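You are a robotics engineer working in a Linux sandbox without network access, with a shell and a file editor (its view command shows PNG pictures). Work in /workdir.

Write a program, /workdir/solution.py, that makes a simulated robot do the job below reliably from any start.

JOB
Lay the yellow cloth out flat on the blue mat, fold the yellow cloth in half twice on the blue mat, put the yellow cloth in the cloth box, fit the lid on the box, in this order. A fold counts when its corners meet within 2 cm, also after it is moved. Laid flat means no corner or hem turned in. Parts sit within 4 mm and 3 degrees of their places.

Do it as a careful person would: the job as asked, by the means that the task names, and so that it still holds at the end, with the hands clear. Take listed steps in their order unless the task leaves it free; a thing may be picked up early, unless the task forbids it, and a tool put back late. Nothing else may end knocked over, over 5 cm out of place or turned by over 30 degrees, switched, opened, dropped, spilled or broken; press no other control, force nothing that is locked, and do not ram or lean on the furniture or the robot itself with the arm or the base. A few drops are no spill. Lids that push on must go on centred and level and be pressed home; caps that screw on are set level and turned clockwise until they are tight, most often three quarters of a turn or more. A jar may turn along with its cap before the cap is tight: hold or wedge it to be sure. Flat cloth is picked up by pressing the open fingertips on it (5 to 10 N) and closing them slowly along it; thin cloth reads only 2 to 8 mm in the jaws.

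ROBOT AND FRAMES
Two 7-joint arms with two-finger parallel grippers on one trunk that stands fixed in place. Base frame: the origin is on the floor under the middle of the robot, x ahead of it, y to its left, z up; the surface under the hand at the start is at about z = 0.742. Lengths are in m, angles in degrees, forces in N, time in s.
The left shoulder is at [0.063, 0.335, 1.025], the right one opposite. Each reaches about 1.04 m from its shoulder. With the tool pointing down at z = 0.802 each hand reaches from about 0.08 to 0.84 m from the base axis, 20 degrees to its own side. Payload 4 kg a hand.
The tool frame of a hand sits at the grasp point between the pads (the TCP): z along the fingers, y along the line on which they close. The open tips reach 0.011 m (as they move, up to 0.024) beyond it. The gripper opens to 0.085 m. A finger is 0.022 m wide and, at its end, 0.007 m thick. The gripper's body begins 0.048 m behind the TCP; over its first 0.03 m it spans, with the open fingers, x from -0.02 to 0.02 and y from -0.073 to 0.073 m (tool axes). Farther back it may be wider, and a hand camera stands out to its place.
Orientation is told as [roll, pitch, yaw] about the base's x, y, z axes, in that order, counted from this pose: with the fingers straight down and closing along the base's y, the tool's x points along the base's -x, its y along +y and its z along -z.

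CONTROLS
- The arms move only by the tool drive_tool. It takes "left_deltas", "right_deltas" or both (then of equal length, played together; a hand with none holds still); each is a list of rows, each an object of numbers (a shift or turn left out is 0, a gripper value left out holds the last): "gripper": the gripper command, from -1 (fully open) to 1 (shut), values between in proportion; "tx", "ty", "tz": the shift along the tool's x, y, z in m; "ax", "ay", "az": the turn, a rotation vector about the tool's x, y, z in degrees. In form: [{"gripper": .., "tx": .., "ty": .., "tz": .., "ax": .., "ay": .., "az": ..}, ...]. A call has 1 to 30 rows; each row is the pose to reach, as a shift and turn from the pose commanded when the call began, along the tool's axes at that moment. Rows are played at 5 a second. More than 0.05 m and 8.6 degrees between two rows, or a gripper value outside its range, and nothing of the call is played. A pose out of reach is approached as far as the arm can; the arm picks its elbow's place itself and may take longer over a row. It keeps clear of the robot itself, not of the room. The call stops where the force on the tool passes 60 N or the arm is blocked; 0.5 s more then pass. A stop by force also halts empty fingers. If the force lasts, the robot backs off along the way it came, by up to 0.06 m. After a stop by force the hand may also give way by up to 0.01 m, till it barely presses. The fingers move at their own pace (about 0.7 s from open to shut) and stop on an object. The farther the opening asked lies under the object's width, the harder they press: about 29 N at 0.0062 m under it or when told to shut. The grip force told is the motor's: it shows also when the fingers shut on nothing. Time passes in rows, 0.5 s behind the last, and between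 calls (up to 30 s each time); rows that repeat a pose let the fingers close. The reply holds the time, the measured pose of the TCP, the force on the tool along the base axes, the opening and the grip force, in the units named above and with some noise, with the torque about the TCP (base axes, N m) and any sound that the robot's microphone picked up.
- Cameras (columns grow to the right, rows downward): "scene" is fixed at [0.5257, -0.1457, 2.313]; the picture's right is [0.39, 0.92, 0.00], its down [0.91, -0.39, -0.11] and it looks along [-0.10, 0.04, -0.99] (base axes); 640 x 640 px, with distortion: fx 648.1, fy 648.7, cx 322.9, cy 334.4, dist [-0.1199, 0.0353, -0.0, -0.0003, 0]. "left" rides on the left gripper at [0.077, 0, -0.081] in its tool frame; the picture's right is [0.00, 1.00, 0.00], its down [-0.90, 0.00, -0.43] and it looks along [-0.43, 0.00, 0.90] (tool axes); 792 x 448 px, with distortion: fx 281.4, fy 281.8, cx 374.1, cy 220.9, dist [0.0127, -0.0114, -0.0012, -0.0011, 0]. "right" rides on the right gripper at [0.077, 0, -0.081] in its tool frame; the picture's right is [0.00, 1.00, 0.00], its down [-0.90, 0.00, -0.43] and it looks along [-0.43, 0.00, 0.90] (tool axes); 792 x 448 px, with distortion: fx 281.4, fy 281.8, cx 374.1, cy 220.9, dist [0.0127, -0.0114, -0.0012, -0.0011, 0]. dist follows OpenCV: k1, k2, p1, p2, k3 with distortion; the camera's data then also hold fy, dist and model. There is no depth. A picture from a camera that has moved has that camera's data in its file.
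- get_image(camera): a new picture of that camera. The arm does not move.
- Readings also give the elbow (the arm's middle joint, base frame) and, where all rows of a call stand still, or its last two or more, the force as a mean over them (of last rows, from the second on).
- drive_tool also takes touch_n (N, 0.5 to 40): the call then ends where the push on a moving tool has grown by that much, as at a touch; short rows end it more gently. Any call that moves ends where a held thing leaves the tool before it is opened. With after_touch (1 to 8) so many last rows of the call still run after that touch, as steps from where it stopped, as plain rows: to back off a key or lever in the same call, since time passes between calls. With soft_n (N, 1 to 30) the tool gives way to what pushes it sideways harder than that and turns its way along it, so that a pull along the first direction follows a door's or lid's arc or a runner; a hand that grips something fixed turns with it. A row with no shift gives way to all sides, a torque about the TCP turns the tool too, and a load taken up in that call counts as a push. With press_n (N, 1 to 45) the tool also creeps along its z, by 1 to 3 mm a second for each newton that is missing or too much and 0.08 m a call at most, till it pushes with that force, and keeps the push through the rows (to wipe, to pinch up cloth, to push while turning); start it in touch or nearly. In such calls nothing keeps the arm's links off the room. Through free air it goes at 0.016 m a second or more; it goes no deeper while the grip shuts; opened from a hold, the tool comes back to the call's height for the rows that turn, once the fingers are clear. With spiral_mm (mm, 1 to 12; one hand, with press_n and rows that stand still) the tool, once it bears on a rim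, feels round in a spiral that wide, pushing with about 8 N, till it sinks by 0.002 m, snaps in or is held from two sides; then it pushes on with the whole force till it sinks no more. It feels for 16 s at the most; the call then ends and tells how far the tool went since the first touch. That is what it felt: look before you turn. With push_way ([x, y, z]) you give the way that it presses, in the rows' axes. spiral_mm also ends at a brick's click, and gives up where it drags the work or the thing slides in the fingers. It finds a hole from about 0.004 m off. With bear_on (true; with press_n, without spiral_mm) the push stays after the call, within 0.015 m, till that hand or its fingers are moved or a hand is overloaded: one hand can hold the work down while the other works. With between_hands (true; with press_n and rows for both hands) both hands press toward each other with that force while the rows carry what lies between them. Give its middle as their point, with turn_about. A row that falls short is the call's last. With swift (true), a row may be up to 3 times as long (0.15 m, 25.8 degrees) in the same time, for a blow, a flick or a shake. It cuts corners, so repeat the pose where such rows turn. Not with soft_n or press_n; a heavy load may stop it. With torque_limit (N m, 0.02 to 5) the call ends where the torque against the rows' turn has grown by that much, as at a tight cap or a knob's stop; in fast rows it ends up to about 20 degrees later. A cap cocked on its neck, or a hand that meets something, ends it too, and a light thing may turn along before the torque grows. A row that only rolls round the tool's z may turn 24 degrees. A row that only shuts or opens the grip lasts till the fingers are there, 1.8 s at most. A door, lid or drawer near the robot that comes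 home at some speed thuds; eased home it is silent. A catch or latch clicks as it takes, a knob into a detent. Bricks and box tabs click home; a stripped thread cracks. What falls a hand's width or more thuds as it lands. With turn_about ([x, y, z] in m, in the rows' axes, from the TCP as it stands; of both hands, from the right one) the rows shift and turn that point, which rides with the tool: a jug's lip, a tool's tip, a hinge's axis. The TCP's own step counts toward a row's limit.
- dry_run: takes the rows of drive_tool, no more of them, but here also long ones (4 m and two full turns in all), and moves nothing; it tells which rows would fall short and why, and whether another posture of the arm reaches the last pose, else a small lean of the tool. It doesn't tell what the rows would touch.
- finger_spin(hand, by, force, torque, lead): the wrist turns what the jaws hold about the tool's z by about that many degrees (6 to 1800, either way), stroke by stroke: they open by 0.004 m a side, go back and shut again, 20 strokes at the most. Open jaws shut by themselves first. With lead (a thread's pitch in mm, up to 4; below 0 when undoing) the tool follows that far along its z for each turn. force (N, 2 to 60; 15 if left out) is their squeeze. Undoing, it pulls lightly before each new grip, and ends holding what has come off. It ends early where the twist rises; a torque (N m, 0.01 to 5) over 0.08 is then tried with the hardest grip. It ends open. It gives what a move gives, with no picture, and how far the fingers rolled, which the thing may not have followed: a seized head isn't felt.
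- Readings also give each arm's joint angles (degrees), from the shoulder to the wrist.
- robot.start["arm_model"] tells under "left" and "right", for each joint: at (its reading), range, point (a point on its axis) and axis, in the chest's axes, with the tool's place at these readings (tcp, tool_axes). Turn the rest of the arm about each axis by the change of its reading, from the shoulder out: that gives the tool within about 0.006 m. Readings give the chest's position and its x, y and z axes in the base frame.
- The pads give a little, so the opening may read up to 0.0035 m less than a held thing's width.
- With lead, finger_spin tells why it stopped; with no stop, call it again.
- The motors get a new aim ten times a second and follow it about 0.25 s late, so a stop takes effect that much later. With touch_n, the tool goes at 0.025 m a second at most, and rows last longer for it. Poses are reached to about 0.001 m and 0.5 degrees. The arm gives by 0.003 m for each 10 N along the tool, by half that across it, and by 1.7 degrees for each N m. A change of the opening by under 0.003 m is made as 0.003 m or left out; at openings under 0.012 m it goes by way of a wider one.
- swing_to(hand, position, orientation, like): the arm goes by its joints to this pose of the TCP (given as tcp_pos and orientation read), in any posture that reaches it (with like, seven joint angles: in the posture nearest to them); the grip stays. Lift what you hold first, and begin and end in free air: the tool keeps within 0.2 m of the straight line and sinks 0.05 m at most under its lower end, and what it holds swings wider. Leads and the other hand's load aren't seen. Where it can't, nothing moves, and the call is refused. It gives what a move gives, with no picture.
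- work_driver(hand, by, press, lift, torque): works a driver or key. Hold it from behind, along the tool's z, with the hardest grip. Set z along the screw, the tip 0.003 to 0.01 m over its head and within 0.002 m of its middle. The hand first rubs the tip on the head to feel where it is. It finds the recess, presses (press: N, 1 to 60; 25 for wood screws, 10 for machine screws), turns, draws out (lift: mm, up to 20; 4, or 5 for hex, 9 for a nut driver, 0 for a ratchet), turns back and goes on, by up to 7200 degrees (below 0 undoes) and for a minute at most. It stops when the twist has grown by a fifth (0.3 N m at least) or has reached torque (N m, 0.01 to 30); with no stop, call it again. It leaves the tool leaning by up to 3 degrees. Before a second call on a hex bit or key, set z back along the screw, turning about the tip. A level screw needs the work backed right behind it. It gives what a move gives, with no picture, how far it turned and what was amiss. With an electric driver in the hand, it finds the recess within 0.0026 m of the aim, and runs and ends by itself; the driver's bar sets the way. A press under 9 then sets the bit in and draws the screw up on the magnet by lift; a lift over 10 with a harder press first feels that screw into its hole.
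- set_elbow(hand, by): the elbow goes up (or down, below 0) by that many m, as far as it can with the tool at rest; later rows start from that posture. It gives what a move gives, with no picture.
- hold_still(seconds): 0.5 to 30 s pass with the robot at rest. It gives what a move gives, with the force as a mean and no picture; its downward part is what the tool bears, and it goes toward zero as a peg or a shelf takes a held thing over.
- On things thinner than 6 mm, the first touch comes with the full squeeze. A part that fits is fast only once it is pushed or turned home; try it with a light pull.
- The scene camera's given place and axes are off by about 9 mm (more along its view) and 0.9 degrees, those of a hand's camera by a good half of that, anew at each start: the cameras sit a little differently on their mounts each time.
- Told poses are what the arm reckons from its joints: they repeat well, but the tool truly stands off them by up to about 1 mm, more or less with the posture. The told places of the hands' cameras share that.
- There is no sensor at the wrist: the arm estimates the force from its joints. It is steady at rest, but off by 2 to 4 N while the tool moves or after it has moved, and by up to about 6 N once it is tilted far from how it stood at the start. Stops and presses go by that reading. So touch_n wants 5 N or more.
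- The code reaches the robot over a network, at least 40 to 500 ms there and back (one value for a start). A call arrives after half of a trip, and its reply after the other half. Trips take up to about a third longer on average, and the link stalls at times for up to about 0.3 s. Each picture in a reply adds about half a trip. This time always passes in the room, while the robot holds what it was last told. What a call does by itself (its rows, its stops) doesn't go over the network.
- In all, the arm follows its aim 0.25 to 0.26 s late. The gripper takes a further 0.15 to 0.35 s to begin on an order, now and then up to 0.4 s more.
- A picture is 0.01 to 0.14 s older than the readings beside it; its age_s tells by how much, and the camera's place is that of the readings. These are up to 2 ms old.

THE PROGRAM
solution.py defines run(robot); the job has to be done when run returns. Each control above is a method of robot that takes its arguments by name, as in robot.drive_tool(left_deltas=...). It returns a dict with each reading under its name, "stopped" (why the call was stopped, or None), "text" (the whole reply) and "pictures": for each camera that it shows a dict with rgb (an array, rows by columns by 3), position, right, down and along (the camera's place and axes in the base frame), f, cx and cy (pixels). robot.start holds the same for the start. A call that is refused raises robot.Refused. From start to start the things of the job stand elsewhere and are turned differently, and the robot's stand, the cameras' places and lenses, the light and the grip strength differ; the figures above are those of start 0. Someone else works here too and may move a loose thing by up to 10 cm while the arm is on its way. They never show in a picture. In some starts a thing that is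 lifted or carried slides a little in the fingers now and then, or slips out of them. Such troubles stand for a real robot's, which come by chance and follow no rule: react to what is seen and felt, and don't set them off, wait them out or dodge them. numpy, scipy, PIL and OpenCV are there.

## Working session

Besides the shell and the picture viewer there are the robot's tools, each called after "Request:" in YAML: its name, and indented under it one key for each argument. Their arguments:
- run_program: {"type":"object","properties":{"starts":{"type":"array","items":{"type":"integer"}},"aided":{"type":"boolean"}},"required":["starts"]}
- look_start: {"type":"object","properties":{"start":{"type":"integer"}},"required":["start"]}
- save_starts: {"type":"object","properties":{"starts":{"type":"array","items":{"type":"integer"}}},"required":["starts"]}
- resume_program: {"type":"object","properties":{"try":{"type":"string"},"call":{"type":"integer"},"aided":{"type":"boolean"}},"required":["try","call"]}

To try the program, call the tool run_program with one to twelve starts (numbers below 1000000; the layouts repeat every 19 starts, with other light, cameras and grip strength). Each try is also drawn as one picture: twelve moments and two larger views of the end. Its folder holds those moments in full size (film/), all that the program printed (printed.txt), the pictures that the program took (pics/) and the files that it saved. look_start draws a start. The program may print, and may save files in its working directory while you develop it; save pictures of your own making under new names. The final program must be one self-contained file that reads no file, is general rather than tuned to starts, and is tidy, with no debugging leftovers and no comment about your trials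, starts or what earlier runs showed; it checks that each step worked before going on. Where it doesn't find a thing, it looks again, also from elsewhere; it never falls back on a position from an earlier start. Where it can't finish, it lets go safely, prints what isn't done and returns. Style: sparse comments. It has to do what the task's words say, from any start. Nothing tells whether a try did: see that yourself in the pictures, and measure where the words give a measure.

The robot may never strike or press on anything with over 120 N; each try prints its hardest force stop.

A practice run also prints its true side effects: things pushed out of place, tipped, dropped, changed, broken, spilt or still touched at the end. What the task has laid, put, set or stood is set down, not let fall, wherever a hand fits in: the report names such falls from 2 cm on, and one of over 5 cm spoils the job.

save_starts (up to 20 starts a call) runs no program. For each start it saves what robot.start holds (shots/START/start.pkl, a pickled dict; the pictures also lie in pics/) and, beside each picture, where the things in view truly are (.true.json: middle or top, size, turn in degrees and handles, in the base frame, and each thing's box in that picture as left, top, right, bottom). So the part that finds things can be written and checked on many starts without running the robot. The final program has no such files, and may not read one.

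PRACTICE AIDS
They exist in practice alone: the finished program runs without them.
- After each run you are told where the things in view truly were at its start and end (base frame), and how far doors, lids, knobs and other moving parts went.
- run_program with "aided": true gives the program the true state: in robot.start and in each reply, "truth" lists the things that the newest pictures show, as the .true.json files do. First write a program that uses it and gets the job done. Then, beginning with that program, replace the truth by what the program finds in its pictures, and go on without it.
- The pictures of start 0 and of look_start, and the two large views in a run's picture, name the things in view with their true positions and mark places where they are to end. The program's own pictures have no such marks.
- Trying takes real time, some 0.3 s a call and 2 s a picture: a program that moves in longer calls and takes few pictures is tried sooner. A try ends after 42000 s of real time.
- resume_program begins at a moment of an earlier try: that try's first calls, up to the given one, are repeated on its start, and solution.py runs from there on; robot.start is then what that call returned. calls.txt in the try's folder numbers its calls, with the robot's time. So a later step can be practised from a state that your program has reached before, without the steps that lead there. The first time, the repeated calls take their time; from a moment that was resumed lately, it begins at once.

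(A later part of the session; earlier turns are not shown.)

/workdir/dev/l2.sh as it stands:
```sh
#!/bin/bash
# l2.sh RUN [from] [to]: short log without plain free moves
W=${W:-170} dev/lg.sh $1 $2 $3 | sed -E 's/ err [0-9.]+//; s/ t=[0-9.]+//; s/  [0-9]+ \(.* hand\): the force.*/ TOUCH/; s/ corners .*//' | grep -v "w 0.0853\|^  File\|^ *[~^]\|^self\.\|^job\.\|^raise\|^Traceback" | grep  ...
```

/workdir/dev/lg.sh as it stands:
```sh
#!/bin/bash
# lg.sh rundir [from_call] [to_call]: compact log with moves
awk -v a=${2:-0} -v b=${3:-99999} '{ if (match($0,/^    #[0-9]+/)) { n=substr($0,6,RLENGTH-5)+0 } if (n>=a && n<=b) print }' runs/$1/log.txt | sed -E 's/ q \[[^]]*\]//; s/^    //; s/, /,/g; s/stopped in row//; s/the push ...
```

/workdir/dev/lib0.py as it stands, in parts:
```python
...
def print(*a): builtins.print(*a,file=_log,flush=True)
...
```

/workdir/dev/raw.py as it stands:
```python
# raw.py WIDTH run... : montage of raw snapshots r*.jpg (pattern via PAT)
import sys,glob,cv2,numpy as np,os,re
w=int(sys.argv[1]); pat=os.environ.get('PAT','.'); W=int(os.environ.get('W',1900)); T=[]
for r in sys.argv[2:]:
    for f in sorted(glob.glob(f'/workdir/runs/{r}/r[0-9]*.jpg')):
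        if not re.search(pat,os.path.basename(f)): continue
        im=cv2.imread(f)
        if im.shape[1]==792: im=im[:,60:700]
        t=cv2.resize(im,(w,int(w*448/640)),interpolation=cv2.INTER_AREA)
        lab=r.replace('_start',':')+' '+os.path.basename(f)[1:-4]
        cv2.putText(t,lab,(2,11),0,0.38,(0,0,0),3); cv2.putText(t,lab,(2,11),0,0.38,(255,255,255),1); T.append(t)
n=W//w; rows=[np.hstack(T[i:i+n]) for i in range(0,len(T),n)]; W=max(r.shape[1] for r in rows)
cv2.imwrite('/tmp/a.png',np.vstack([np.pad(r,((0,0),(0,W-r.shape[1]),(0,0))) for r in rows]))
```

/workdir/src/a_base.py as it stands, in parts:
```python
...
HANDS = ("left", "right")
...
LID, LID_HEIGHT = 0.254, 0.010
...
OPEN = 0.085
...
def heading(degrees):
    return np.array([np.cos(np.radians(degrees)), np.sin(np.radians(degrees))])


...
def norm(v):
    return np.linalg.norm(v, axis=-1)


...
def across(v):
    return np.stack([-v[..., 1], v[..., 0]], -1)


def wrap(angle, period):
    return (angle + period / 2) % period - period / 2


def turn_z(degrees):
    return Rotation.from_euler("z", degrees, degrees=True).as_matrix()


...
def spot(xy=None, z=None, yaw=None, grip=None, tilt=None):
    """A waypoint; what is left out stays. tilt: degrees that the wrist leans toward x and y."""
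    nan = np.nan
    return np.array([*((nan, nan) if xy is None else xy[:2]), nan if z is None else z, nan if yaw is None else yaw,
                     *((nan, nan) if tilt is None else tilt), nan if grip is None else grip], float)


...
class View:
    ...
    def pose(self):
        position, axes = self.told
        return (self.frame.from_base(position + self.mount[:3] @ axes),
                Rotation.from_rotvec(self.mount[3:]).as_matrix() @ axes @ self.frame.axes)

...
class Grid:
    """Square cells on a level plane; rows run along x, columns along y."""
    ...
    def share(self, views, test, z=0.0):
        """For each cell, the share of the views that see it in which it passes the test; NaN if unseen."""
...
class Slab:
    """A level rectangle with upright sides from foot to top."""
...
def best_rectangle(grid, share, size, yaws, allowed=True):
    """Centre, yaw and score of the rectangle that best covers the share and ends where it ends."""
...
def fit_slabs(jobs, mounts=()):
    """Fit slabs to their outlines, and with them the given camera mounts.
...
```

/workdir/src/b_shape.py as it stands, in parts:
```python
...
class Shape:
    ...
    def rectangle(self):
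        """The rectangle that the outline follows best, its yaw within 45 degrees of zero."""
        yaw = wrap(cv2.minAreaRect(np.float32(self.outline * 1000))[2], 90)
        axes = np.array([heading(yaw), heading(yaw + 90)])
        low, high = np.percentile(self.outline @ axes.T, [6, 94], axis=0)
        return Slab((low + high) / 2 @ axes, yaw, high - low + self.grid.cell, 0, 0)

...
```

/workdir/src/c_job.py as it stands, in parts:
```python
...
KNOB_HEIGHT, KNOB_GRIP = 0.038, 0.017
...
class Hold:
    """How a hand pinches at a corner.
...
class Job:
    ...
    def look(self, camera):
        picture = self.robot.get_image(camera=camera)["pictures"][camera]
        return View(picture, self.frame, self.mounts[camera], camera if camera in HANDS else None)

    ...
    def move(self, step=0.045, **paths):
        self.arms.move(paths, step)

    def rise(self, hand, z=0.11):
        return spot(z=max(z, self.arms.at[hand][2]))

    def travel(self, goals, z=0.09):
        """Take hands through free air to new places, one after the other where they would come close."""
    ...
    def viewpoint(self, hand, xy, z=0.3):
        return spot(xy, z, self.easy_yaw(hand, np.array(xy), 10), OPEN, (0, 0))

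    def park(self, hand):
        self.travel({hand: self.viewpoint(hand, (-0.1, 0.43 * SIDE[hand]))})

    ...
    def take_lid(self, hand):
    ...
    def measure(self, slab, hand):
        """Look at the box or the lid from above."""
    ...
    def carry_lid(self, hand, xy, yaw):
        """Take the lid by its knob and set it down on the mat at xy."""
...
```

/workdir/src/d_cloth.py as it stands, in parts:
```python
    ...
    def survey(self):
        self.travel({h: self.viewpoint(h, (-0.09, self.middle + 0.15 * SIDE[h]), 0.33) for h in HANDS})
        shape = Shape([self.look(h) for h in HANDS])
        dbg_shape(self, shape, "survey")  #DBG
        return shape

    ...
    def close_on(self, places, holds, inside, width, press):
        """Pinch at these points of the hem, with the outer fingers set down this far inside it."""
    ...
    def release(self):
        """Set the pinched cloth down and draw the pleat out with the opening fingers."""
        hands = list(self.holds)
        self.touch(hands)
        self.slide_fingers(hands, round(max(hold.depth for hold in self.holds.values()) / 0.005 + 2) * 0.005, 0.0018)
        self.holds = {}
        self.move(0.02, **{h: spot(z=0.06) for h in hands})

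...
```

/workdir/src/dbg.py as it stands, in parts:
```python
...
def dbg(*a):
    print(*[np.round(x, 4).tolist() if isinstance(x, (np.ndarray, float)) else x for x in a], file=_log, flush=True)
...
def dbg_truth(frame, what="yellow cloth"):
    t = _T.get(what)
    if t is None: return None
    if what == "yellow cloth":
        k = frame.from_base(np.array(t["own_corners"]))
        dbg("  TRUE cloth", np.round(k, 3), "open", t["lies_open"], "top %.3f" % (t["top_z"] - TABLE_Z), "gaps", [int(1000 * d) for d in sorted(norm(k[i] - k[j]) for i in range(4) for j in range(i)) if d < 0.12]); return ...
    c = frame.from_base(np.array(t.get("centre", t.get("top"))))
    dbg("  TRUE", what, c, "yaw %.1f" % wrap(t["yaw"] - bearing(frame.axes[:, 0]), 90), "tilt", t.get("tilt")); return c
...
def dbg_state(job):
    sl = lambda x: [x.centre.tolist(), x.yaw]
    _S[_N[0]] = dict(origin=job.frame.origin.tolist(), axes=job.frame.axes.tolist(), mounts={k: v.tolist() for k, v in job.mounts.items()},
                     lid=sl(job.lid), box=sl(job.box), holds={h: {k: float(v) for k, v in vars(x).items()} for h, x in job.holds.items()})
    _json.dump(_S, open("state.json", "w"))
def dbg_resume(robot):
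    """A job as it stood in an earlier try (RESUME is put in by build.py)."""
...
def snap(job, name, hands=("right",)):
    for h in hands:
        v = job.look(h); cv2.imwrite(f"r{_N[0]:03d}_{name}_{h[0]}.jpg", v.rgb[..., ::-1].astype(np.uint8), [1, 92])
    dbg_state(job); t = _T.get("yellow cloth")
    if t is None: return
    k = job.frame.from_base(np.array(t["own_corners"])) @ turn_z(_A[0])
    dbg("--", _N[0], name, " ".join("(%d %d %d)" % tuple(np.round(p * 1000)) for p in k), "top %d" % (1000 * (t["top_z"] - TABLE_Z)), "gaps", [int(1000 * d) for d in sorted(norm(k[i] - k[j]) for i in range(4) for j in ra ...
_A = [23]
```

Request:
resume_program:
  try: "019_start1"
  call: 184
  aided: true

```text
start 1: the program ran to its end; ended at 467 s after 30 calls; force stops 0; side effects: none; picture: runs/025_start1/film.png
truly, at the start (base frame, m): yellow cloth middle [0.502, -0.035, 0.761], its own corners [[0.467, -0.006, 0.743], [0.407, -0.074, 0.745], [0.493, -0.112, 0.743], [0.623, 0.081, 0.743]], 27% lying open; blue mat top [0.556, -0.048, 0.742], turned -174.0 degrees; cloth box top [0.543, -0.396, 0.746], turned -84.0 degrees; box lid middle [0.572, 0.291, 0.761], turned 13.0 degrees; cloth box middle [0.543, -0.396, 0.764], turned -84.0 degrees
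truly, at the end (base frame, m): yellow cloth middle [0.537, -0.048, 0.745], its own corners [[0.424, -0.006, 0.745], [0.424, -0.024, 0.743], [0.422, -0.013, 0.743], [0.424, -0.007, 0.743]], 26% lying open; blue mat top [0.556, -0.048, 0.742], turned -174.0 degrees; cloth box top [0.543, -0.396, 0.746], turned -84.0 degrees; box lid middle [0.441, 0.373, 0.761], turned 5.0 degrees; cloth box middle [0.543, -0.396, 0.764], turned -84.0 degrees; green gauge plug middle [1.019, -0.089, 0.749], turned 6.0 degrees; green gauge plug middle [1.062, -0.085, 0.749], turned 6.0 degrees; green gauge lead middle [1.057, -0.255, 0.745]
```

```bash
cd /workdir; dev/l2.sh 025_start1 | cut -c1-150; W=1350 python3 dev/raw.py 450 025_start1
```

```text
#191 r [-0.1224,0.0237,-0.0031] yaw 23 F [0.0,-1.8,0.6] w 0.0555 0.1 TOUCH
-- 194 exposed (-116 241 2) (-118 -103 4) (-113 -110 1) (-116 245 1) top 12 gaps [3,8]
#196 l [0.0157,0.0803,-0.0034] yaw 203 F [-1.4,0.5,2.5] w 0.0553 0.9 TOUCH
#197 r [-0.1207,0.0239,-0.0011] yaw 23 F [-0.9,-2.3,0.0] w 0.0555 0.2 TOUCH
#198 l [0.0164,0.0794,0.0008] yaw 203 F [0.0,1.1,3.5] w 0.0025 30.1 
#198 r [-0.1196,0.0239,0.003] yaw 23 F [-0.5,-3.0,2.2] w 0.0027 31.0 
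#199 l [0.0157,0.0805,0.0152] yaw 203 F [-1.0,1.5,0.7] w 0.0025 29.4 
#199 r [-0.1209,0.0234,0.0145] yaw 23 F [0.0,-2.6,-3.9] w 0.0027 31.1 
-- 201 pinchR (-106 221 2) (-112 -86 4) (-114 -86 1) (-109 221 1) top 41 gaps [3,3]
#202 l [0.0163,0.0804,0.1806] yaw 203 F [-0.9,-0.1,0.8] w 0.0025 29.6 
#202 r [-0.1203,0.0235,0.1806] yaw 23 F [-0.6,-1.3,-2.2] w 0.0027 31.6 
-- 205 hang (-104 76 24) (-112 49 28) (-112 52 21) (-112 66 24) top 200 gaps [7,13,13,17,25,28]
#206 l [0.0191,0.0827,0.1803] yaw 203 F [-0.2,-0.3,1.3] w 0.0025 29.8 
-- 207 pull (-103 77 24) (-111 51 28) (-111 54 21) (-111 67 24) top 200 gaps [7,12,13,16,24,27]
#208 l [0.023,0.0844,0.1799] yaw 203 F [-1.0,-0.8,1.1] w 0.0025 29.8 
-- 209 pull (-103 77 23) (-111 54 27) (-111 57 21) (-110 68 24) top 199 gaps [6,11,11,14,21,24]
#210 l [0.0349,0.0569,0.0804] yaw 203 F [-1.4,0.6,1.8] w 0.0025 29.7 
#210 r [-0.1091,-0.0047,0.0798] yaw 23 F [1.7,-0.9,-2.0] w 0.0027 30.5 
#211 l [0.0721,-0.0303,0.0118] yaw 203 F [-2.2,0.5,3.4] w 0.0025 30.2 
#211 r [-0.0714,-0.0917,0.0111] yaw 23 F [3.2,-0.8,-0.8] w 0.0027 30.8 
-- 214 open (-102 101 3) (-110 86 1) (-107 96 1) (-102 100 1) top 18 gaps [2,6,7,11,17,18]
```

View /tmp/a.png

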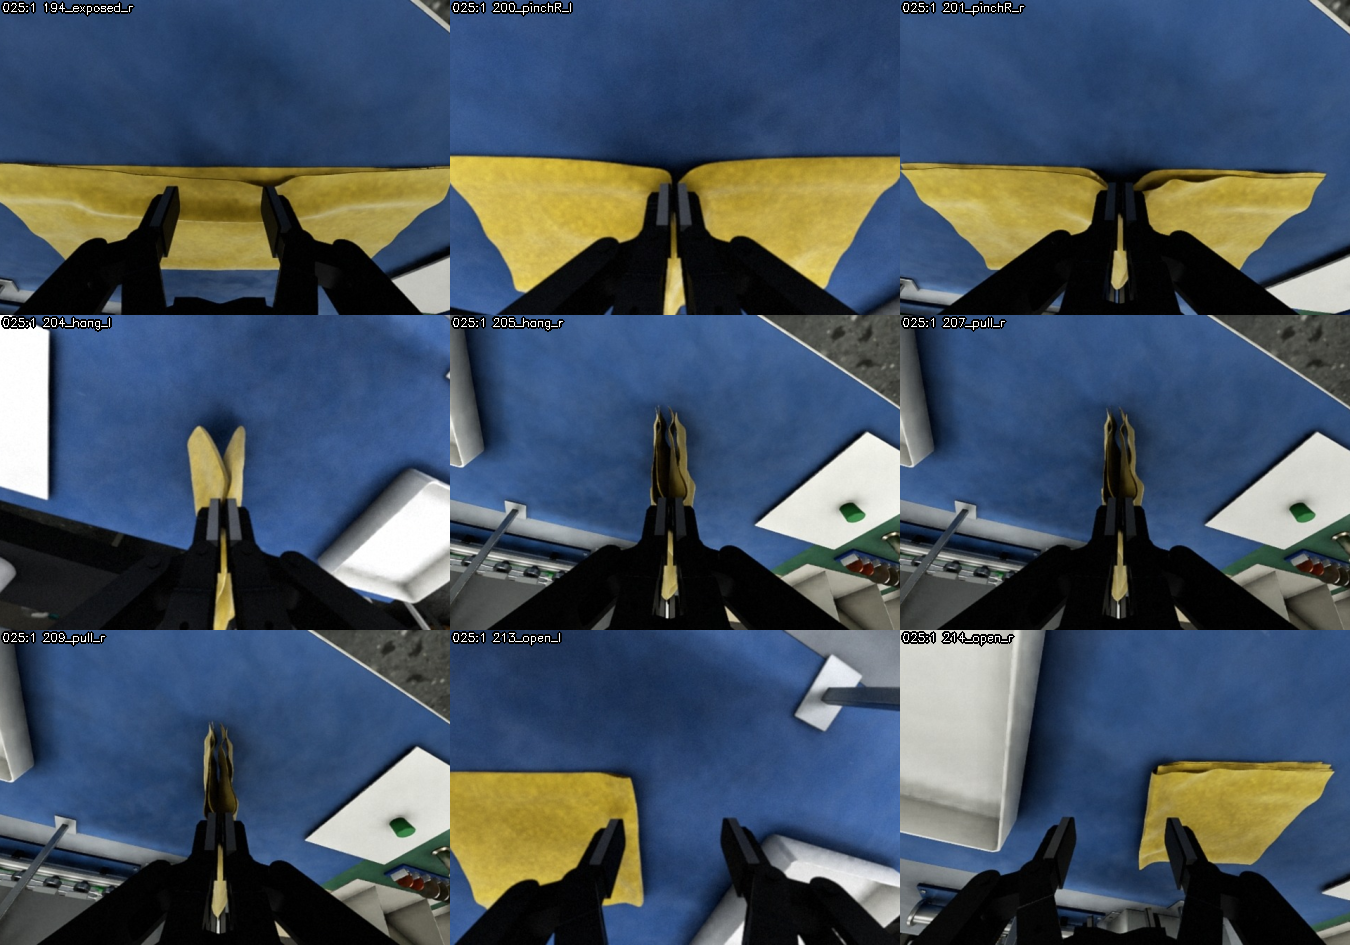

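```bash
cd /workdir && cp dev/x9.py dev/x9_m3.py && cat > dev/x10.py <<'E'

def run(robot):
    job = dbg_resume(robot); arms = job.arms
    try:
        slab = job.survey().rectangle()
        a = slab.yaw; ex = heading(a); ey = across(ex); c = slab.centre.copy()
        edge = c - slab.size[1] / 2 * ey
        hold = Hold(a - 180, 0, -90)
        job.travel({"right": spot(edge + 0.03 * ey, 0.07, hold.yaw, 0.065, (0, 0)), "left": spot(c + 0.13 * ey - 0.05 * ex, 0.12, a + 90, OPEN, 25 * ey)})
        job.close_on({"right": edge}, {"right": hold}, -0.004, 0.065, 0.004)
        snap(job, "gather", HANDS)
        for z in (0.07, 0.175):
            job.move(0.015, right=spot(z=z)); snap(job, "lift", HANDS)
        b = job.box.centre; Y = np.array([0, 1.0]); _A[0] = 0
        job.move(0.015, right=[spot(b + 0.105 * Y, 0.175, -180), spot(z=0.175), spot(z=0.13), spot(b + 0.075 * Y, 0.11), spot(b + 0.01 * Y, 0.055), spot(b - 0.035 * Y, 0.02)])
        snap(job, "low")
        job.release()
        snap(job, "open")
    except Exception:
        dbg(_tb.format_exc()); print(_tb.format_exc()[-60:])
E
python3 build.py dev/x10.py --resume=025_start1:214
```

```text
1055 lines
```

Request:
resume_program:
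  try: "025_start1"
  call: 214
  aided: true

```text
start 1: the program ran to its end; ended at 516 s after 25 calls; force stops 0; side effects: none; picture: runs/026_start1/film.png
truly, at the start (base frame, m): yellow cloth middle [0.502, -0.035, 0.761], its own corners [[0.467, -0.006, 0.743], [0.407, -0.074, 0.745], [0.493, -0.112, 0.743], [0.623, 0.081, 0.743]], 27% lying open; blue mat top [0.556, -0.048, 0.742], turned -174.0 degrees; cloth box top [0.543, -0.396, 0.746], turned -84.0 degrees; box lid middle [0.572, 0.291, 0.761], turned 13.0 degrees; cloth box middle [0.543, -0.396, 0.764], turned -84.0 degrees
truly, at the end (base frame, m): yellow cloth middle [0.543, -0.402, 0.75], its own corners [[0.445, -0.338, 0.753], [0.451, -0.325, 0.747], [0.449, -0.328, 0.747], [0.451, -0.329, 0.748]], 24% lying open; blue mat top [0.556, -0.048, 0.742], turned -174.0 degrees; cloth box top [0.543, -0.396, 0.746], turned -84.0 degrees; box lid middle [0.441, 0.373, 0.761], turned 5.0 degrees; cloth box middle [0.543, -0.396, 0.764], turned -84.0 degrees
```

```bash
cd /workdir; dev/l2.sh 026_start1 | cut -c1-150; W=1350 python3 dev/raw.py 450 026_start1
```

```text
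[217] survey cover 0.261 rect 0.181x0.181 yaw 22 misfit 0.008
  TRUE cloth [[-0.133,0.054,0.003],[-0.135,0.036,0.001],[-0.136,0.047,0.001],[-0.133,0.053,0.001]] open 0.26 top 0.018 gaps [2,6,7,11,17,18]
#221 r [0.0031,-0.0554,-0.0061] yaw -158 F [-0.0,-2.4,-0.7] w 0.0655 0.5 TOUCH
#222 r [-0.0024,-0.0316,0.0025] yaw -158 F [1.8,-2.7,6.8] w 0.0065 24.4 
#223 r [-0.0066,-0.0328,0.0144] yaw -158 F [-0.3,-2.4,-3.3] w 0.0047 19.1 
-- 225 gather (-101 91 4) (-110 84 1) (-108 94 1) (-103 95 1) top 45 gaps [4,5,8,10,11,13]
#226 r [-0.0072,-0.0328,0.0694] yaw -158 F [-0.7,-0.5,-2.8] w 0.0047 19.3 
-- 228 lift (-104 63 3) (-110 61 1) (-109 68 1) (-103 69 1) top 100 gaps [5,5,6,6,6,10]
#229 r [-0.006,-0.0326,0.1747] yaw -158 F [0.4,-0.2,-2.8] w 0.0047 19.7 
-- 231 lift (-70 10 52) (-79 -26 30) (-76 -16 32) (-74 -3 40) top 204 gaps [10,16,17,26,33,43]
#232 r [-0.0463,-0.3565,0.0369] yaw -180 F [0.9,-2.0,-2.3] w 0.0047 19.7 
#233 r [-0.0458,-0.3798,0.0207] yaw -180 F [0.5,-1.5,-2.0] w 0.0047 19.3 
-- 234 low (-139 -271 10) (-131 -256 5) (-134 -259 5) (-131 -259 6) top 51 gaps [3,3,3,14,15,17]
#235 r [-0.0455,-0.3798,0.0152] yaw -180 F [0.8,-0.5,-0.1] w 0.0047 19.3 
#236 r [-0.0448,-0.3797,0.0127] yaw -180 F [-0.3,-1.3,-1.7] w 0.0047 19.7 TOUCH
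#237 r [-0.046,-0.4141,0.0023] yaw -180 F [-0.4,0.2,-3.6] w 0.0705 0.1 
-- 239 open (-145 -279 11) (-138 -267 5) (-140 -269 5) (-138 -271 6) top 30 gaps [2,3,4,11,12,15]
```

View /tmp/a.png

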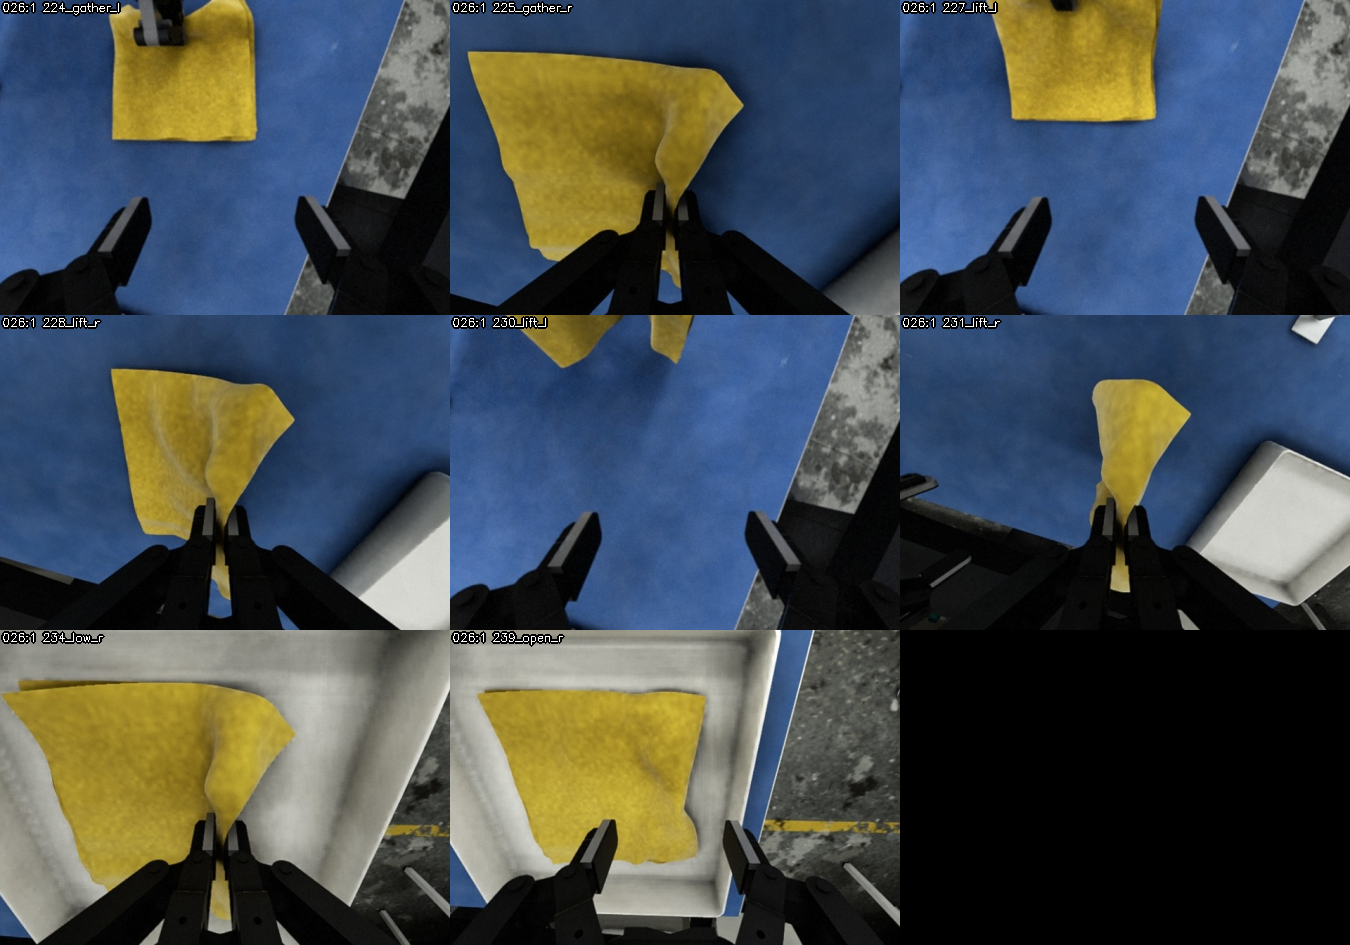

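```bash
cd /workdir && cat > dev/x11.py <<'E'

def run(robot):
    job = dbg_resume(robot); arms = job.arms
    T = lambda: (job.look("right"), dbg_truth(job.frame, "box lid"), dbg_state(job))
    try:
        job.measure(job.box, "right"); dbg_truth(job.frame, "cloth box")
        job.measure(job.lid, "left")
        job.carry_lid("left", np.array([-0.07, job.middle]), job.box.yaw)
        job.park("left")
        job.measure(job.lid, "right"); dbg_truth(job.frame, "box lid"); dbg_state(job)
        job.take_lid("right")
        turn, at = wrap(job.box.yaw - job.lid.yaw, 90), arms.at["right"]
        job.move(0.02, right=[spot(z=KNOB_GRIP + 0.07), spot(job.box.centre, yaw=at[3] + turn, tilt=turn_z(turn)[:2, :2] @ at[4:6]), spot(z=KNOB_GRIP + 0.052)])
        snap(job, "over"); dbg_truth(job.frame, "box lid")
        arms.move({"right": spot(z=KNOB_GRIP + 0.03)}, 0.003, touch_n=6); T()
        arms.move({"right": spot(z=KNOB_GRIP + 0.02)}, 0.002, touch_n=20); T()
        job.move(right=spot(grip=OPEN))
        job.move(right=[job.rise("right", 0.14), job.viewpoint("right", job.box.centre, 0.3)])
        snap(job, "end"); dbg_truth(job.frame, "box lid"); dbg_truth(job.frame, "cloth box")
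    except Exception:
        dbg(_tb.format_exc()); print(_tb.format_exc()[-60:])
E
python3 build.py dev/x11.py --resume=026_start1:239
```

```text
1056 lines
```

Request:
resume_program:
  try: "026_start1"
  call: 239
  aided: true

```text
start 1: the program ran to its end; ended at 584 s after 31 calls; force stops 0; side effects: none; picture: runs/027_start1/film.png
truly, at the start (base frame, m): yellow cloth middle [0.502, -0.035, 0.761], its own corners [[0.467, -0.006, 0.743], [0.407, -0.074, 0.745], [0.493, -0.112, 0.743], [0.623, 0.081, 0.743]], 27% lying open; blue mat top [0.556, -0.048, 0.742], turned -174.0 degrees; cloth box top [0.543, -0.396, 0.746], turned -84.0 degrees; box lid middle [0.572, 0.291, 0.761], turned 13.0 degrees; cloth box middle [0.543, -0.396, 0.764], turned -84.0 degrees
truly, at the end (base frame, m): yellow cloth middle [0.543, -0.402, 0.75], its own corners [[0.445, -0.338, 0.753], [0.451, -0.325, 0.747], [0.449, -0.328, 0.747], [0.451, -0.329, 0.748]], 24% lying open; blue mat top [0.556, -0.048, 0.742], turned -174.0 degrees; cloth box top [0.543, -0.396, 0.746], turned -84.0 degrees; box lid middle [0.543, -0.396, 0.806], turned 11.0 degrees; cloth box middle [0.543, -0.396, 0.764], turned -84.0 degrees; flanged steel tube middle [0.456, 0.596, 0.77], turned -84.0 degrees; short steel stub middle [0.377, 0.583, 0.758], turned -84.0 degrees; small copper blank middle [0.561, 0.588, 0.77], turned 6.0 degrees; flanged steel tube middle [0.379, 0.659, 0.77], turned -84.0 degrees; small copper blank middle [0.557, 0.632, 0.77], turned 6.0 degrees; bronze bellows middle [0.458, 0.672, 0.777], turned -84.0 degrees; large steel blank middle [0.552, 0.676, 0.777], turned 6.0 degrees
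```

```bash
cd /workdir; dev/lg.sh 027_start1 | sed -E 's/ err [0-9.]+//; s/ t=[0-9.]+//' | cut -c1-130; W=1350 python3 dev/raw.py 450 027_start1
```

```text
#240 r [-0.0449,-0.3443,0.2699] yaw -22 F [-0.4,-0.3,-2.2] w 0.0845 0.1 
measure [-0.0529,-0.3453] -0.4817
  TRUE cloth box [-0.0529,-0.3463,0.022] yaw 0.4 tilt 0
#242 l [-0.0795,0.4292,0.2703] yaw 10 F [-2.1,0.6,1.3] w 0.0853 0.0 
measure [-0.0793,0.4293] 0.075
#244 l [-0.0787,0.4296,0.0439] yaw 75 F [-1.5,1.5,1.6] w 0.0853 0.1 
knob [-0.0793,0.4283] [-0.0793,0.4293]
#246 l [-0.0792,0.4292,0.0176] yaw 75 F [-0.8,1.0,2.5] w 0.0853 0.1 
#247 l [-0.0791,0.4292,0.0179] yaw 75 F [-1.1,0.9,2.3] w 0.0307 31.1 
#248 l [-0.079,0.4293,0.03] yaw 75 F [-1.0,1.0,-2.5] w 0.0307 31.2 
#249 l [-0.0702,0.0524,0.0291] yaw 75 F [-0.6,0.7,-1.9] w 0.0307 31.0 
#250 l [-0.0696,0.0519,0.0179] yaw 75 F [-0.3,0.1,-0.3] w 0.0307 30.7  4 (left hand): the force on the tool changed by as much as 
#251 l [-0.0691,0.0515,0.0181] yaw 75 F [-0.3,0.5,2.1] w 0.0853 0.0 
#252 l [-0.0706,0.052,0.2704] yaw 0 F [-2.0,0.1,0.5] w 0.0853 0.1 
measure [-0.0691,0.0514] -0.4636
#254 l [-0.0997,0.4291,0.3006] yaw 10 F [-1.5,0.4,1.2] w 0.0853 0.1 
#255 r [-0.0682,0.0516,0.2692] yaw -0 F [0.5,-0.7,-2.0] w 0.0845 0.1 
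measure [-0.0693,0.0517] -1.3446
  TRUE box lid [-0.0691,0.0512,0.019] yaw -0.6 tilt 0
#257 r [-0.0685,0.052,0.0422] yaw -43 F [1.3,-0.2,-1.1] w 0.0848 0.1 
knob [-0.0693,0.0517] [-0.0693,0.0517]
#259 r [-0.0684,0.0516,0.0161] yaw -43 F [-1.2,-0.1,-2.9] w 0.0845 0.1 
#260 r [-0.0683,0.0519,0.0167] yaw -43 F [-0.8,-0.3,-3.1] w 0.0315 31.3 
#261 r [-0.0684,0.0516,0.0281] yaw -43 F [-0.8,-0.7,-4.6] w 0.0315 31.2 
#262 r [-0.0518,-0.3444,0.0682] yaw -42 F [-0.8,-0.2,-4.9] w 0.0312 31.4 
-- 263 over (-242 -200 11) (-231 -192 5) (-234 -193 5) (-233 -195 6) top 30 gaps [2,3,4,11,12,15]
  TRUE box lid [-0.0527,-0.3443,0.069] yaw 4.4 tilt 0
#264 r [-0.0533,-0.3462,0.0635] yaw -42 F [0.8,-0.6,-6.4] w 0.0312 31.1  5 (right hand): the force on the tool changed by as much 
  TRUE box lid [-0.0529,-0.3463,0.064] yaw 4.4 tilt 0
#266 r [-0.0527,-0.3461,0.0634] yaw -42 F [0.0,-0.8,-3.5] w 0.0312 30.9  7 (right hand): the force on the tool changed by as much 
  TRUE box lid [-0.0529,-0.3463,0.064] yaw 4.4 tilt 0
#268 r [-0.0536,-0.3461,0.0633] yaw -42 F [0.7,1.5,-2.0] w 0.0853 0.1 
#269 r [-0.053,-0.3452,0.2995] yaw -23 F [-1.0,-1.1,-2.9] w 0.0853 0.0 
-- 270 end (-242 -200 11) (-231 -192 5) (-234 -193 5) (-233 -195 6) top 30 gaps [2,3,4,11,12,15]
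  TRUE box lid [-0.0529,-0.3463,0.064] yaw 5.4 tilt 0
  TRUE cloth box [-0.0529,-0.3463,0.022] yaw 0.4 tilt 0
```

View /tmp/a.png

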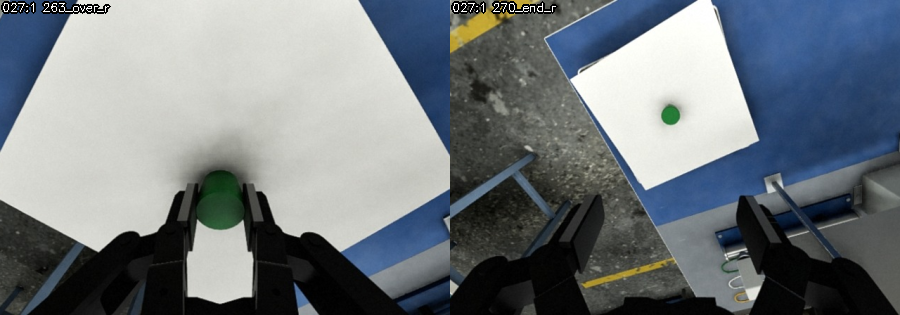

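```bash
cd /workdir && cat > dev/x11.py <<'E'

def held_lid(job, hand):
    view, tip = job.look(hand), job.arms.tip(hand)
    z = tip[2] - KNOB_GRIP + LID_HEIGHT
    grid = Grid(tip[:2] - 0.25, tip[:2] + 0.25, 0.004)
    centre, yaw, _ = best_rectangle(grid, grid.share([view], is_pale, z), (LID, LID), range(-45, 45, 2), norm(grid.xy - tip[:2]) < 0.005)
    for _ in range(3):
        lid = Slab(centre, yaw, LID, z, z)
        quality = fit_slabs([(lid, [view], whiteness, 0.15)])[0]
        eye = view.pose()[0]
        centre, yaw, z = lid.centre, lid.yaw, eye[2] - (eye[2] - z) * LID / lid.size[0]
        dbg("held", centre, yaw, z, lid.size[0], quality)
    return lid

def run(robot):
    job = dbg_resume(robot); arms = job.arms
    arms.at["right"][6] = 0; arms.at["right"][3] = wrap(arms.at["right"][3], 360)
    T = lambda: (job.look("right"), dbg_truth(job.frame, "box lid"), dbg_state(job))
    try:
        for k in range(2):
            lid = held_lid(job, "right"); dbg_truth(job.frame, "box lid")
            turn, at = wrap(job.box.yaw - lid.yaw, 90), arms.at["right"]
            job.move(0.005, right=spot(at[:2] + job.box.centre - lid.centre, yaw=at[3] + turn, tilt=turn_z(turn)[:2, :2] @ at[4:6]))
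        T()
        arms.move({"right": spot(z=KNOB_GRIP + 0.03)}, 0.002, touch_n=6); T()
        arms.move({"right": spot(z=KNOB_GRIP + 0.02)}, 0.002, touch_n=20); T()
        job.move(right=spot(grip=OPEN))
        job.move(right=[job.rise("right", 0.14), job.viewpoint("right", job.box.centre, 0.3)])
        snap(job, "end"); dbg_truth(job.frame, "box lid"); dbg_truth(job.frame, "cloth box")
    except Exception:
        dbg(_tb.format_exc()); print(_tb.format_exc()[-60:])
E
python3 build.py dev/x11.py --resume=027_start1:262
```

```text
1066 lines
```

Request:
resume_program:
  try: "027_start1"
  call: 262
  aided: true

```text
start 1: the program ran to its end; ended at 587 s after 12 calls; force stops 0; side effects: none; picture: runs/028_start1/film.png
truly, at the start (base frame, m): yellow cloth middle [0.502, -0.035, 0.761], its own corners [[0.467, -0.006, 0.743], [0.407, -0.074, 0.745], [0.493, -0.112, 0.743], [0.623, 0.081, 0.743]], 27% lying open; blue mat top [0.556, -0.048, 0.742], turned -174.0 degrees; cloth box top [0.543, -0.396, 0.746], turned -84.0 degrees; box lid middle [0.572, 0.291, 0.761], turned 13.0 degrees; cloth box middle [0.543, -0.396, 0.764], turned -84.0 degrees
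truly, at the end (base frame, m): blue mat top [0.556, -0.048, 0.742], turned -174.0 degrees; cloth box top [0.543, -0.396, 0.746], turned -84.0 degrees; box lid middle [0.54, -0.395, 0.803], turned 5.0 degrees; cloth box middle [0.543, -0.396, 0.764], turned -84.0 degrees; flanged steel tube middle [0.456, 0.596, 0.77], turned -84.0 degrees; short steel stub middle [0.377, 0.583, 0.758], turned -84.0 degrees; small copper blank middle [0.561, 0.588, 0.77], turned 6.0 degrees; flanged steel tube middle [0.379, 0.659, 0.77], turned -84.0 degrees; small copper blank middle [0.557, 0.632, 0.77], turned 6.0 degrees; bronze bellows middle [0.458, 0.672, 0.777], turned -84.0 degrees; large steel blank middle [0.552, 0.676, 0.777], turned 6.0 degrees
```

```bash
cd /workdir; dev/lg.sh 028_start1 | sed -E 's/ err [0-9.]+//; s/ t=[0-9.]+//' | cut -c1-110; tail -12 runs/028_start1/calls.txt | cut -c1-200
```

```text
held [-0.0492,-0.3451] 2.1328 0.0616 0.2547 0.78
held [-0.0493,-0.3451] 2.1687 0.0617 0.2542 0.78
held [-0.0493,-0.3451] 2.1779 0.0618 0.2541 0.78
  TRUE box lid [-0.0518,-0.3454,0.069] yaw 2.4 tilt 1
#264 r [-0.0563,-0.3461,0.0693] yaw -45 F [0.0,0.1,-4.0] w 0.0312 31.1 
held [-0.053,-0.3461] -0.2738 0.0622 0.2538 0.78
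held [-0.053,-0.3461] -0.2858 0.0622 0.2539 0.78
held [-0.053,-0.3461] -0.2916 0.0622 0.254 0.78
  TRUE box lid [-0.0549,-0.3461,0.07] yaw -0.6 tilt 1
#266 r [-0.0563,-0.3448,0.0682] yaw -45 F [-0.6,-0.0,-3.9] w 0.0312 30.5 
  TRUE box lid [-0.0558,-0.345,0.069] yaw -0.6 tilt 1
#268 r [-0.0567,-0.3447,0.0603] yaw -45 F [-1.0,-0.6,-3.8] w 0.0312 30.9  8 (right hand): the force on the too
  TRUE box lid [-0.0558,-0.345,0.061] yaw -0.6 tilt 2
#270 r [-0.0563,-0.3451,0.0599] yaw -45 F [-0.5,0.0,-1.9] w 0.0312 31.1  7 (right hand): the force on the tool
  TRUE box lid [-0.0558,-0.345,0.061] yaw -0.6 tilt 2
#272 r [-0.0562,-0.3447,0.0592] yaw -45 F [0.2,-0.5,-2.6] w 0.0848 0.1 
#273 r [-0.0537,-0.3453,0.2989] yaw -23 F [-0.6,-1.3,-0.6] w 0.0848 0.1 
-- 274 end (-242 -200 11) (-231 -192 5) (-234 -193 5) (-233 -195 6) top 30 gaps [2,3,4,11,12,15]
  TRUE box lid [-0.0558,-0.345,0.061] yaw -0.6 tilt 2
  TRUE cloth box [-0.0529,-0.3463,0.022] yaw 0.4 tilt 0
263 571.6 s get_image
264 573.0 s drive_tool
265 573.5 s get_image
266 574.9 s drive_tool
267 575.3 s get_image
268 577.9 s drive_tool
269 578.3 s get_image
270 580.9 s drive_tool
271 581.2 s get_image
272 583.5 s drive_tool
273 586.4 s drive_tool
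274 586.7 s get_image
```

```bash
cd /workdir && python3 - <<'E'
s=open('dev/x11.py').read()
a=s.index('        for k in range(2):'); b=s.index('    except Exception')
s=s[:a]+'''        lid = held_lid(job, "right"); dbg_truth(job.frame, "box lid")
        turn, at = wrap(job.box.yaw - lid.yaw, 90), arms.at["right"]; c = job.box.centre; yaw = at[3] + turn
        job.move(0.005, right=spot(c, yaw=yaw))
        arms.move({"right": spot(z=KNOB_GRIP + 0.03)}, 0.002, touch_n=6); T()
        arms.move({"right": spot(z=KNOB_GRIP + 0.02)}, 0.002, touch_n=20); T()
        for d in ((0.006, 0.006), (-0.006, -0.006)):
            job.move(0.002, right=spot(c + d)); T(); dbg_truth(job.frame, "cloth box")
        job.move(0.002, right=spot(c, yaw=yaw + 5)); T(); dbg_truth(job.frame, "cloth box")
        job.move(0.002, right=spot(c, yaw=yaw - 5)); T(); dbg_truth(job.frame, "cloth box")
        job.move(0.002, right=spot(z=0.075)); T(); dbg_truth(job.frame, "cloth box")
'''+s[b:]
open('dev/x11.py','w').write(s)
E
python3 build.py dev/x11.py --resume=027_start1:262
```

```text
1066 lines
```

Request:
resume_program:
  try: "027_start1"
  call: 262
  aided: true

```text
start 1: the program ran to its end; ended at 593 s after 16 calls; force stops 0; side effects: cloth box lid is still touched; picture: runs/029_start1/film.png
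truly, at the start (base frame, m): yellow cloth middle [0.502, -0.035, 0.761], its own corners [[0.467, -0.006, 0.743], [0.407, -0.074, 0.745], [0.493, -0.112, 0.743], [0.623, 0.081, 0.743]], 27% lying open; blue mat top [0.556, -0.048, 0.742], turned -174.0 degrees; cloth box top [0.543, -0.396, 0.746], turned -84.0 degrees; box lid middle [0.572, 0.291, 0.761], turned 13.0 degrees; cloth box middle [0.543, -0.396, 0.764], turned -84.0 degrees
truly, at the end (base frame, m): blue mat top [0.556, -0.048, 0.742], turned -174.0 degrees; box lid middle [0.543, -0.395, 0.817], turned 2.0 degrees; cloth box middle [0.543, -0.394, 0.764], turned -87.0 degrees; flanged steel tube middle [0.456, 0.596, 0.77], turned -84.0 degrees; short steel stub middle [0.377, 0.583, 0.758], turned -84.0 degrees; small copper blank middle [0.561, 0.588, 0.77], turned 6.0 degrees; flanged steel tube middle [0.379, 0.659, 0.77], turned -84.0 degrees; small copper blank middle [0.557, 0.632, 0.77], turned 6.0 degrees; bronze bellows middle [0.458, 0.672, 0.777], turned -84.0 degrees; large steel blank middle [0.552, 0.676, 0.777], turned 6.0 degrees
```

```bash
cd /workdir; dev/lg.sh 029_start1 | sed -E 's/ err [0-9.]+//; s/ t=[0-9.]+//' | cut -c1-110
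```

```text
held [-0.05,-0.3451] 0.6291 0.0613 0.254 0.74
held [-0.05,-0.3451] 0.6262 0.0613 0.254 0.74
held [-0.05,-0.3451] 0.6262 0.0613 0.254 0.74
  TRUE box lid [-0.0518,-0.3454,0.069] yaw 0.4 tilt 1
#264 r [-0.0526,-0.3463,0.0691] yaw -43 F [-0.5,0.7,-4.1] w 0.0315 31.1 
#265 r [-0.0529,-0.3461,0.0575] yaw -43 F [-0.0,-2.2,-1.7] w 0.0315 31.1  9 (right hand): the force on the too
  TRUE box lid [-0.0529,-0.3463,0.058] yaw -0.6 tilt 0
#267 r [-0.053,-0.3464,0.0565] yaw -43 F [-0.4,-2.5,-1.2] w 0.0315 30.8  7 (right hand): the force on the tool
  TRUE box lid [-0.0519,-0.3464,0.057] yaw -0.6 tilt 0
#269 r [-0.0472,-0.3383,0.0562] yaw -43 F [-0.7,-0.7,-3.1] w 0.0315 31.1 
  TRUE box lid [-0.0462,-0.3389,0.057] yaw -0.6 tilt 0
  TRUE cloth box [-0.0493,-0.3406,0.022] yaw -0.6 tilt 0
#271 r [-0.0586,-0.3508,0.0561] yaw -43 F [1.7,0.4,-0.5] w 0.0315 31.0 
  TRUE box lid [-0.0584,-0.3507,0.057] yaw 0.4 tilt 0
  TRUE cloth box [-0.0552,-0.349,0.022] yaw 0.4 tilt 0
#273 r [-0.0528,-0.3446,0.056] yaw -38 F [0.2,-0.5,-2.6] w 0.0315 30.6 
  TRUE box lid [-0.0527,-0.3443,0.057] yaw 4.4 tilt 0
  TRUE cloth box [-0.0527,-0.3443,0.022] yaw 3.4 tilt 0
#275 r [-0.0529,-0.3449,0.0561] yaw -48 F [-1.1,0.8,-4.3] w 0.0312 30.6 
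  TRUE box lid [-0.0527,-0.3443,0.057] yaw -3.6 tilt 0
  TRUE cloth box [-0.0527,-0.3443,0.022] yaw -2.6 tilt 0
#277 r [-0.0527,-0.3451,0.0747] yaw -48 F [-0.2,-0.8,-3.3] w 0.0312 30.8 
  TRUE box lid [-0.0528,-0.3453,0.075] yaw -3.6 tilt 0
  TRUE cloth box [-0.0527,-0.3443,0.022] yaw -2.6 tilt 0
```

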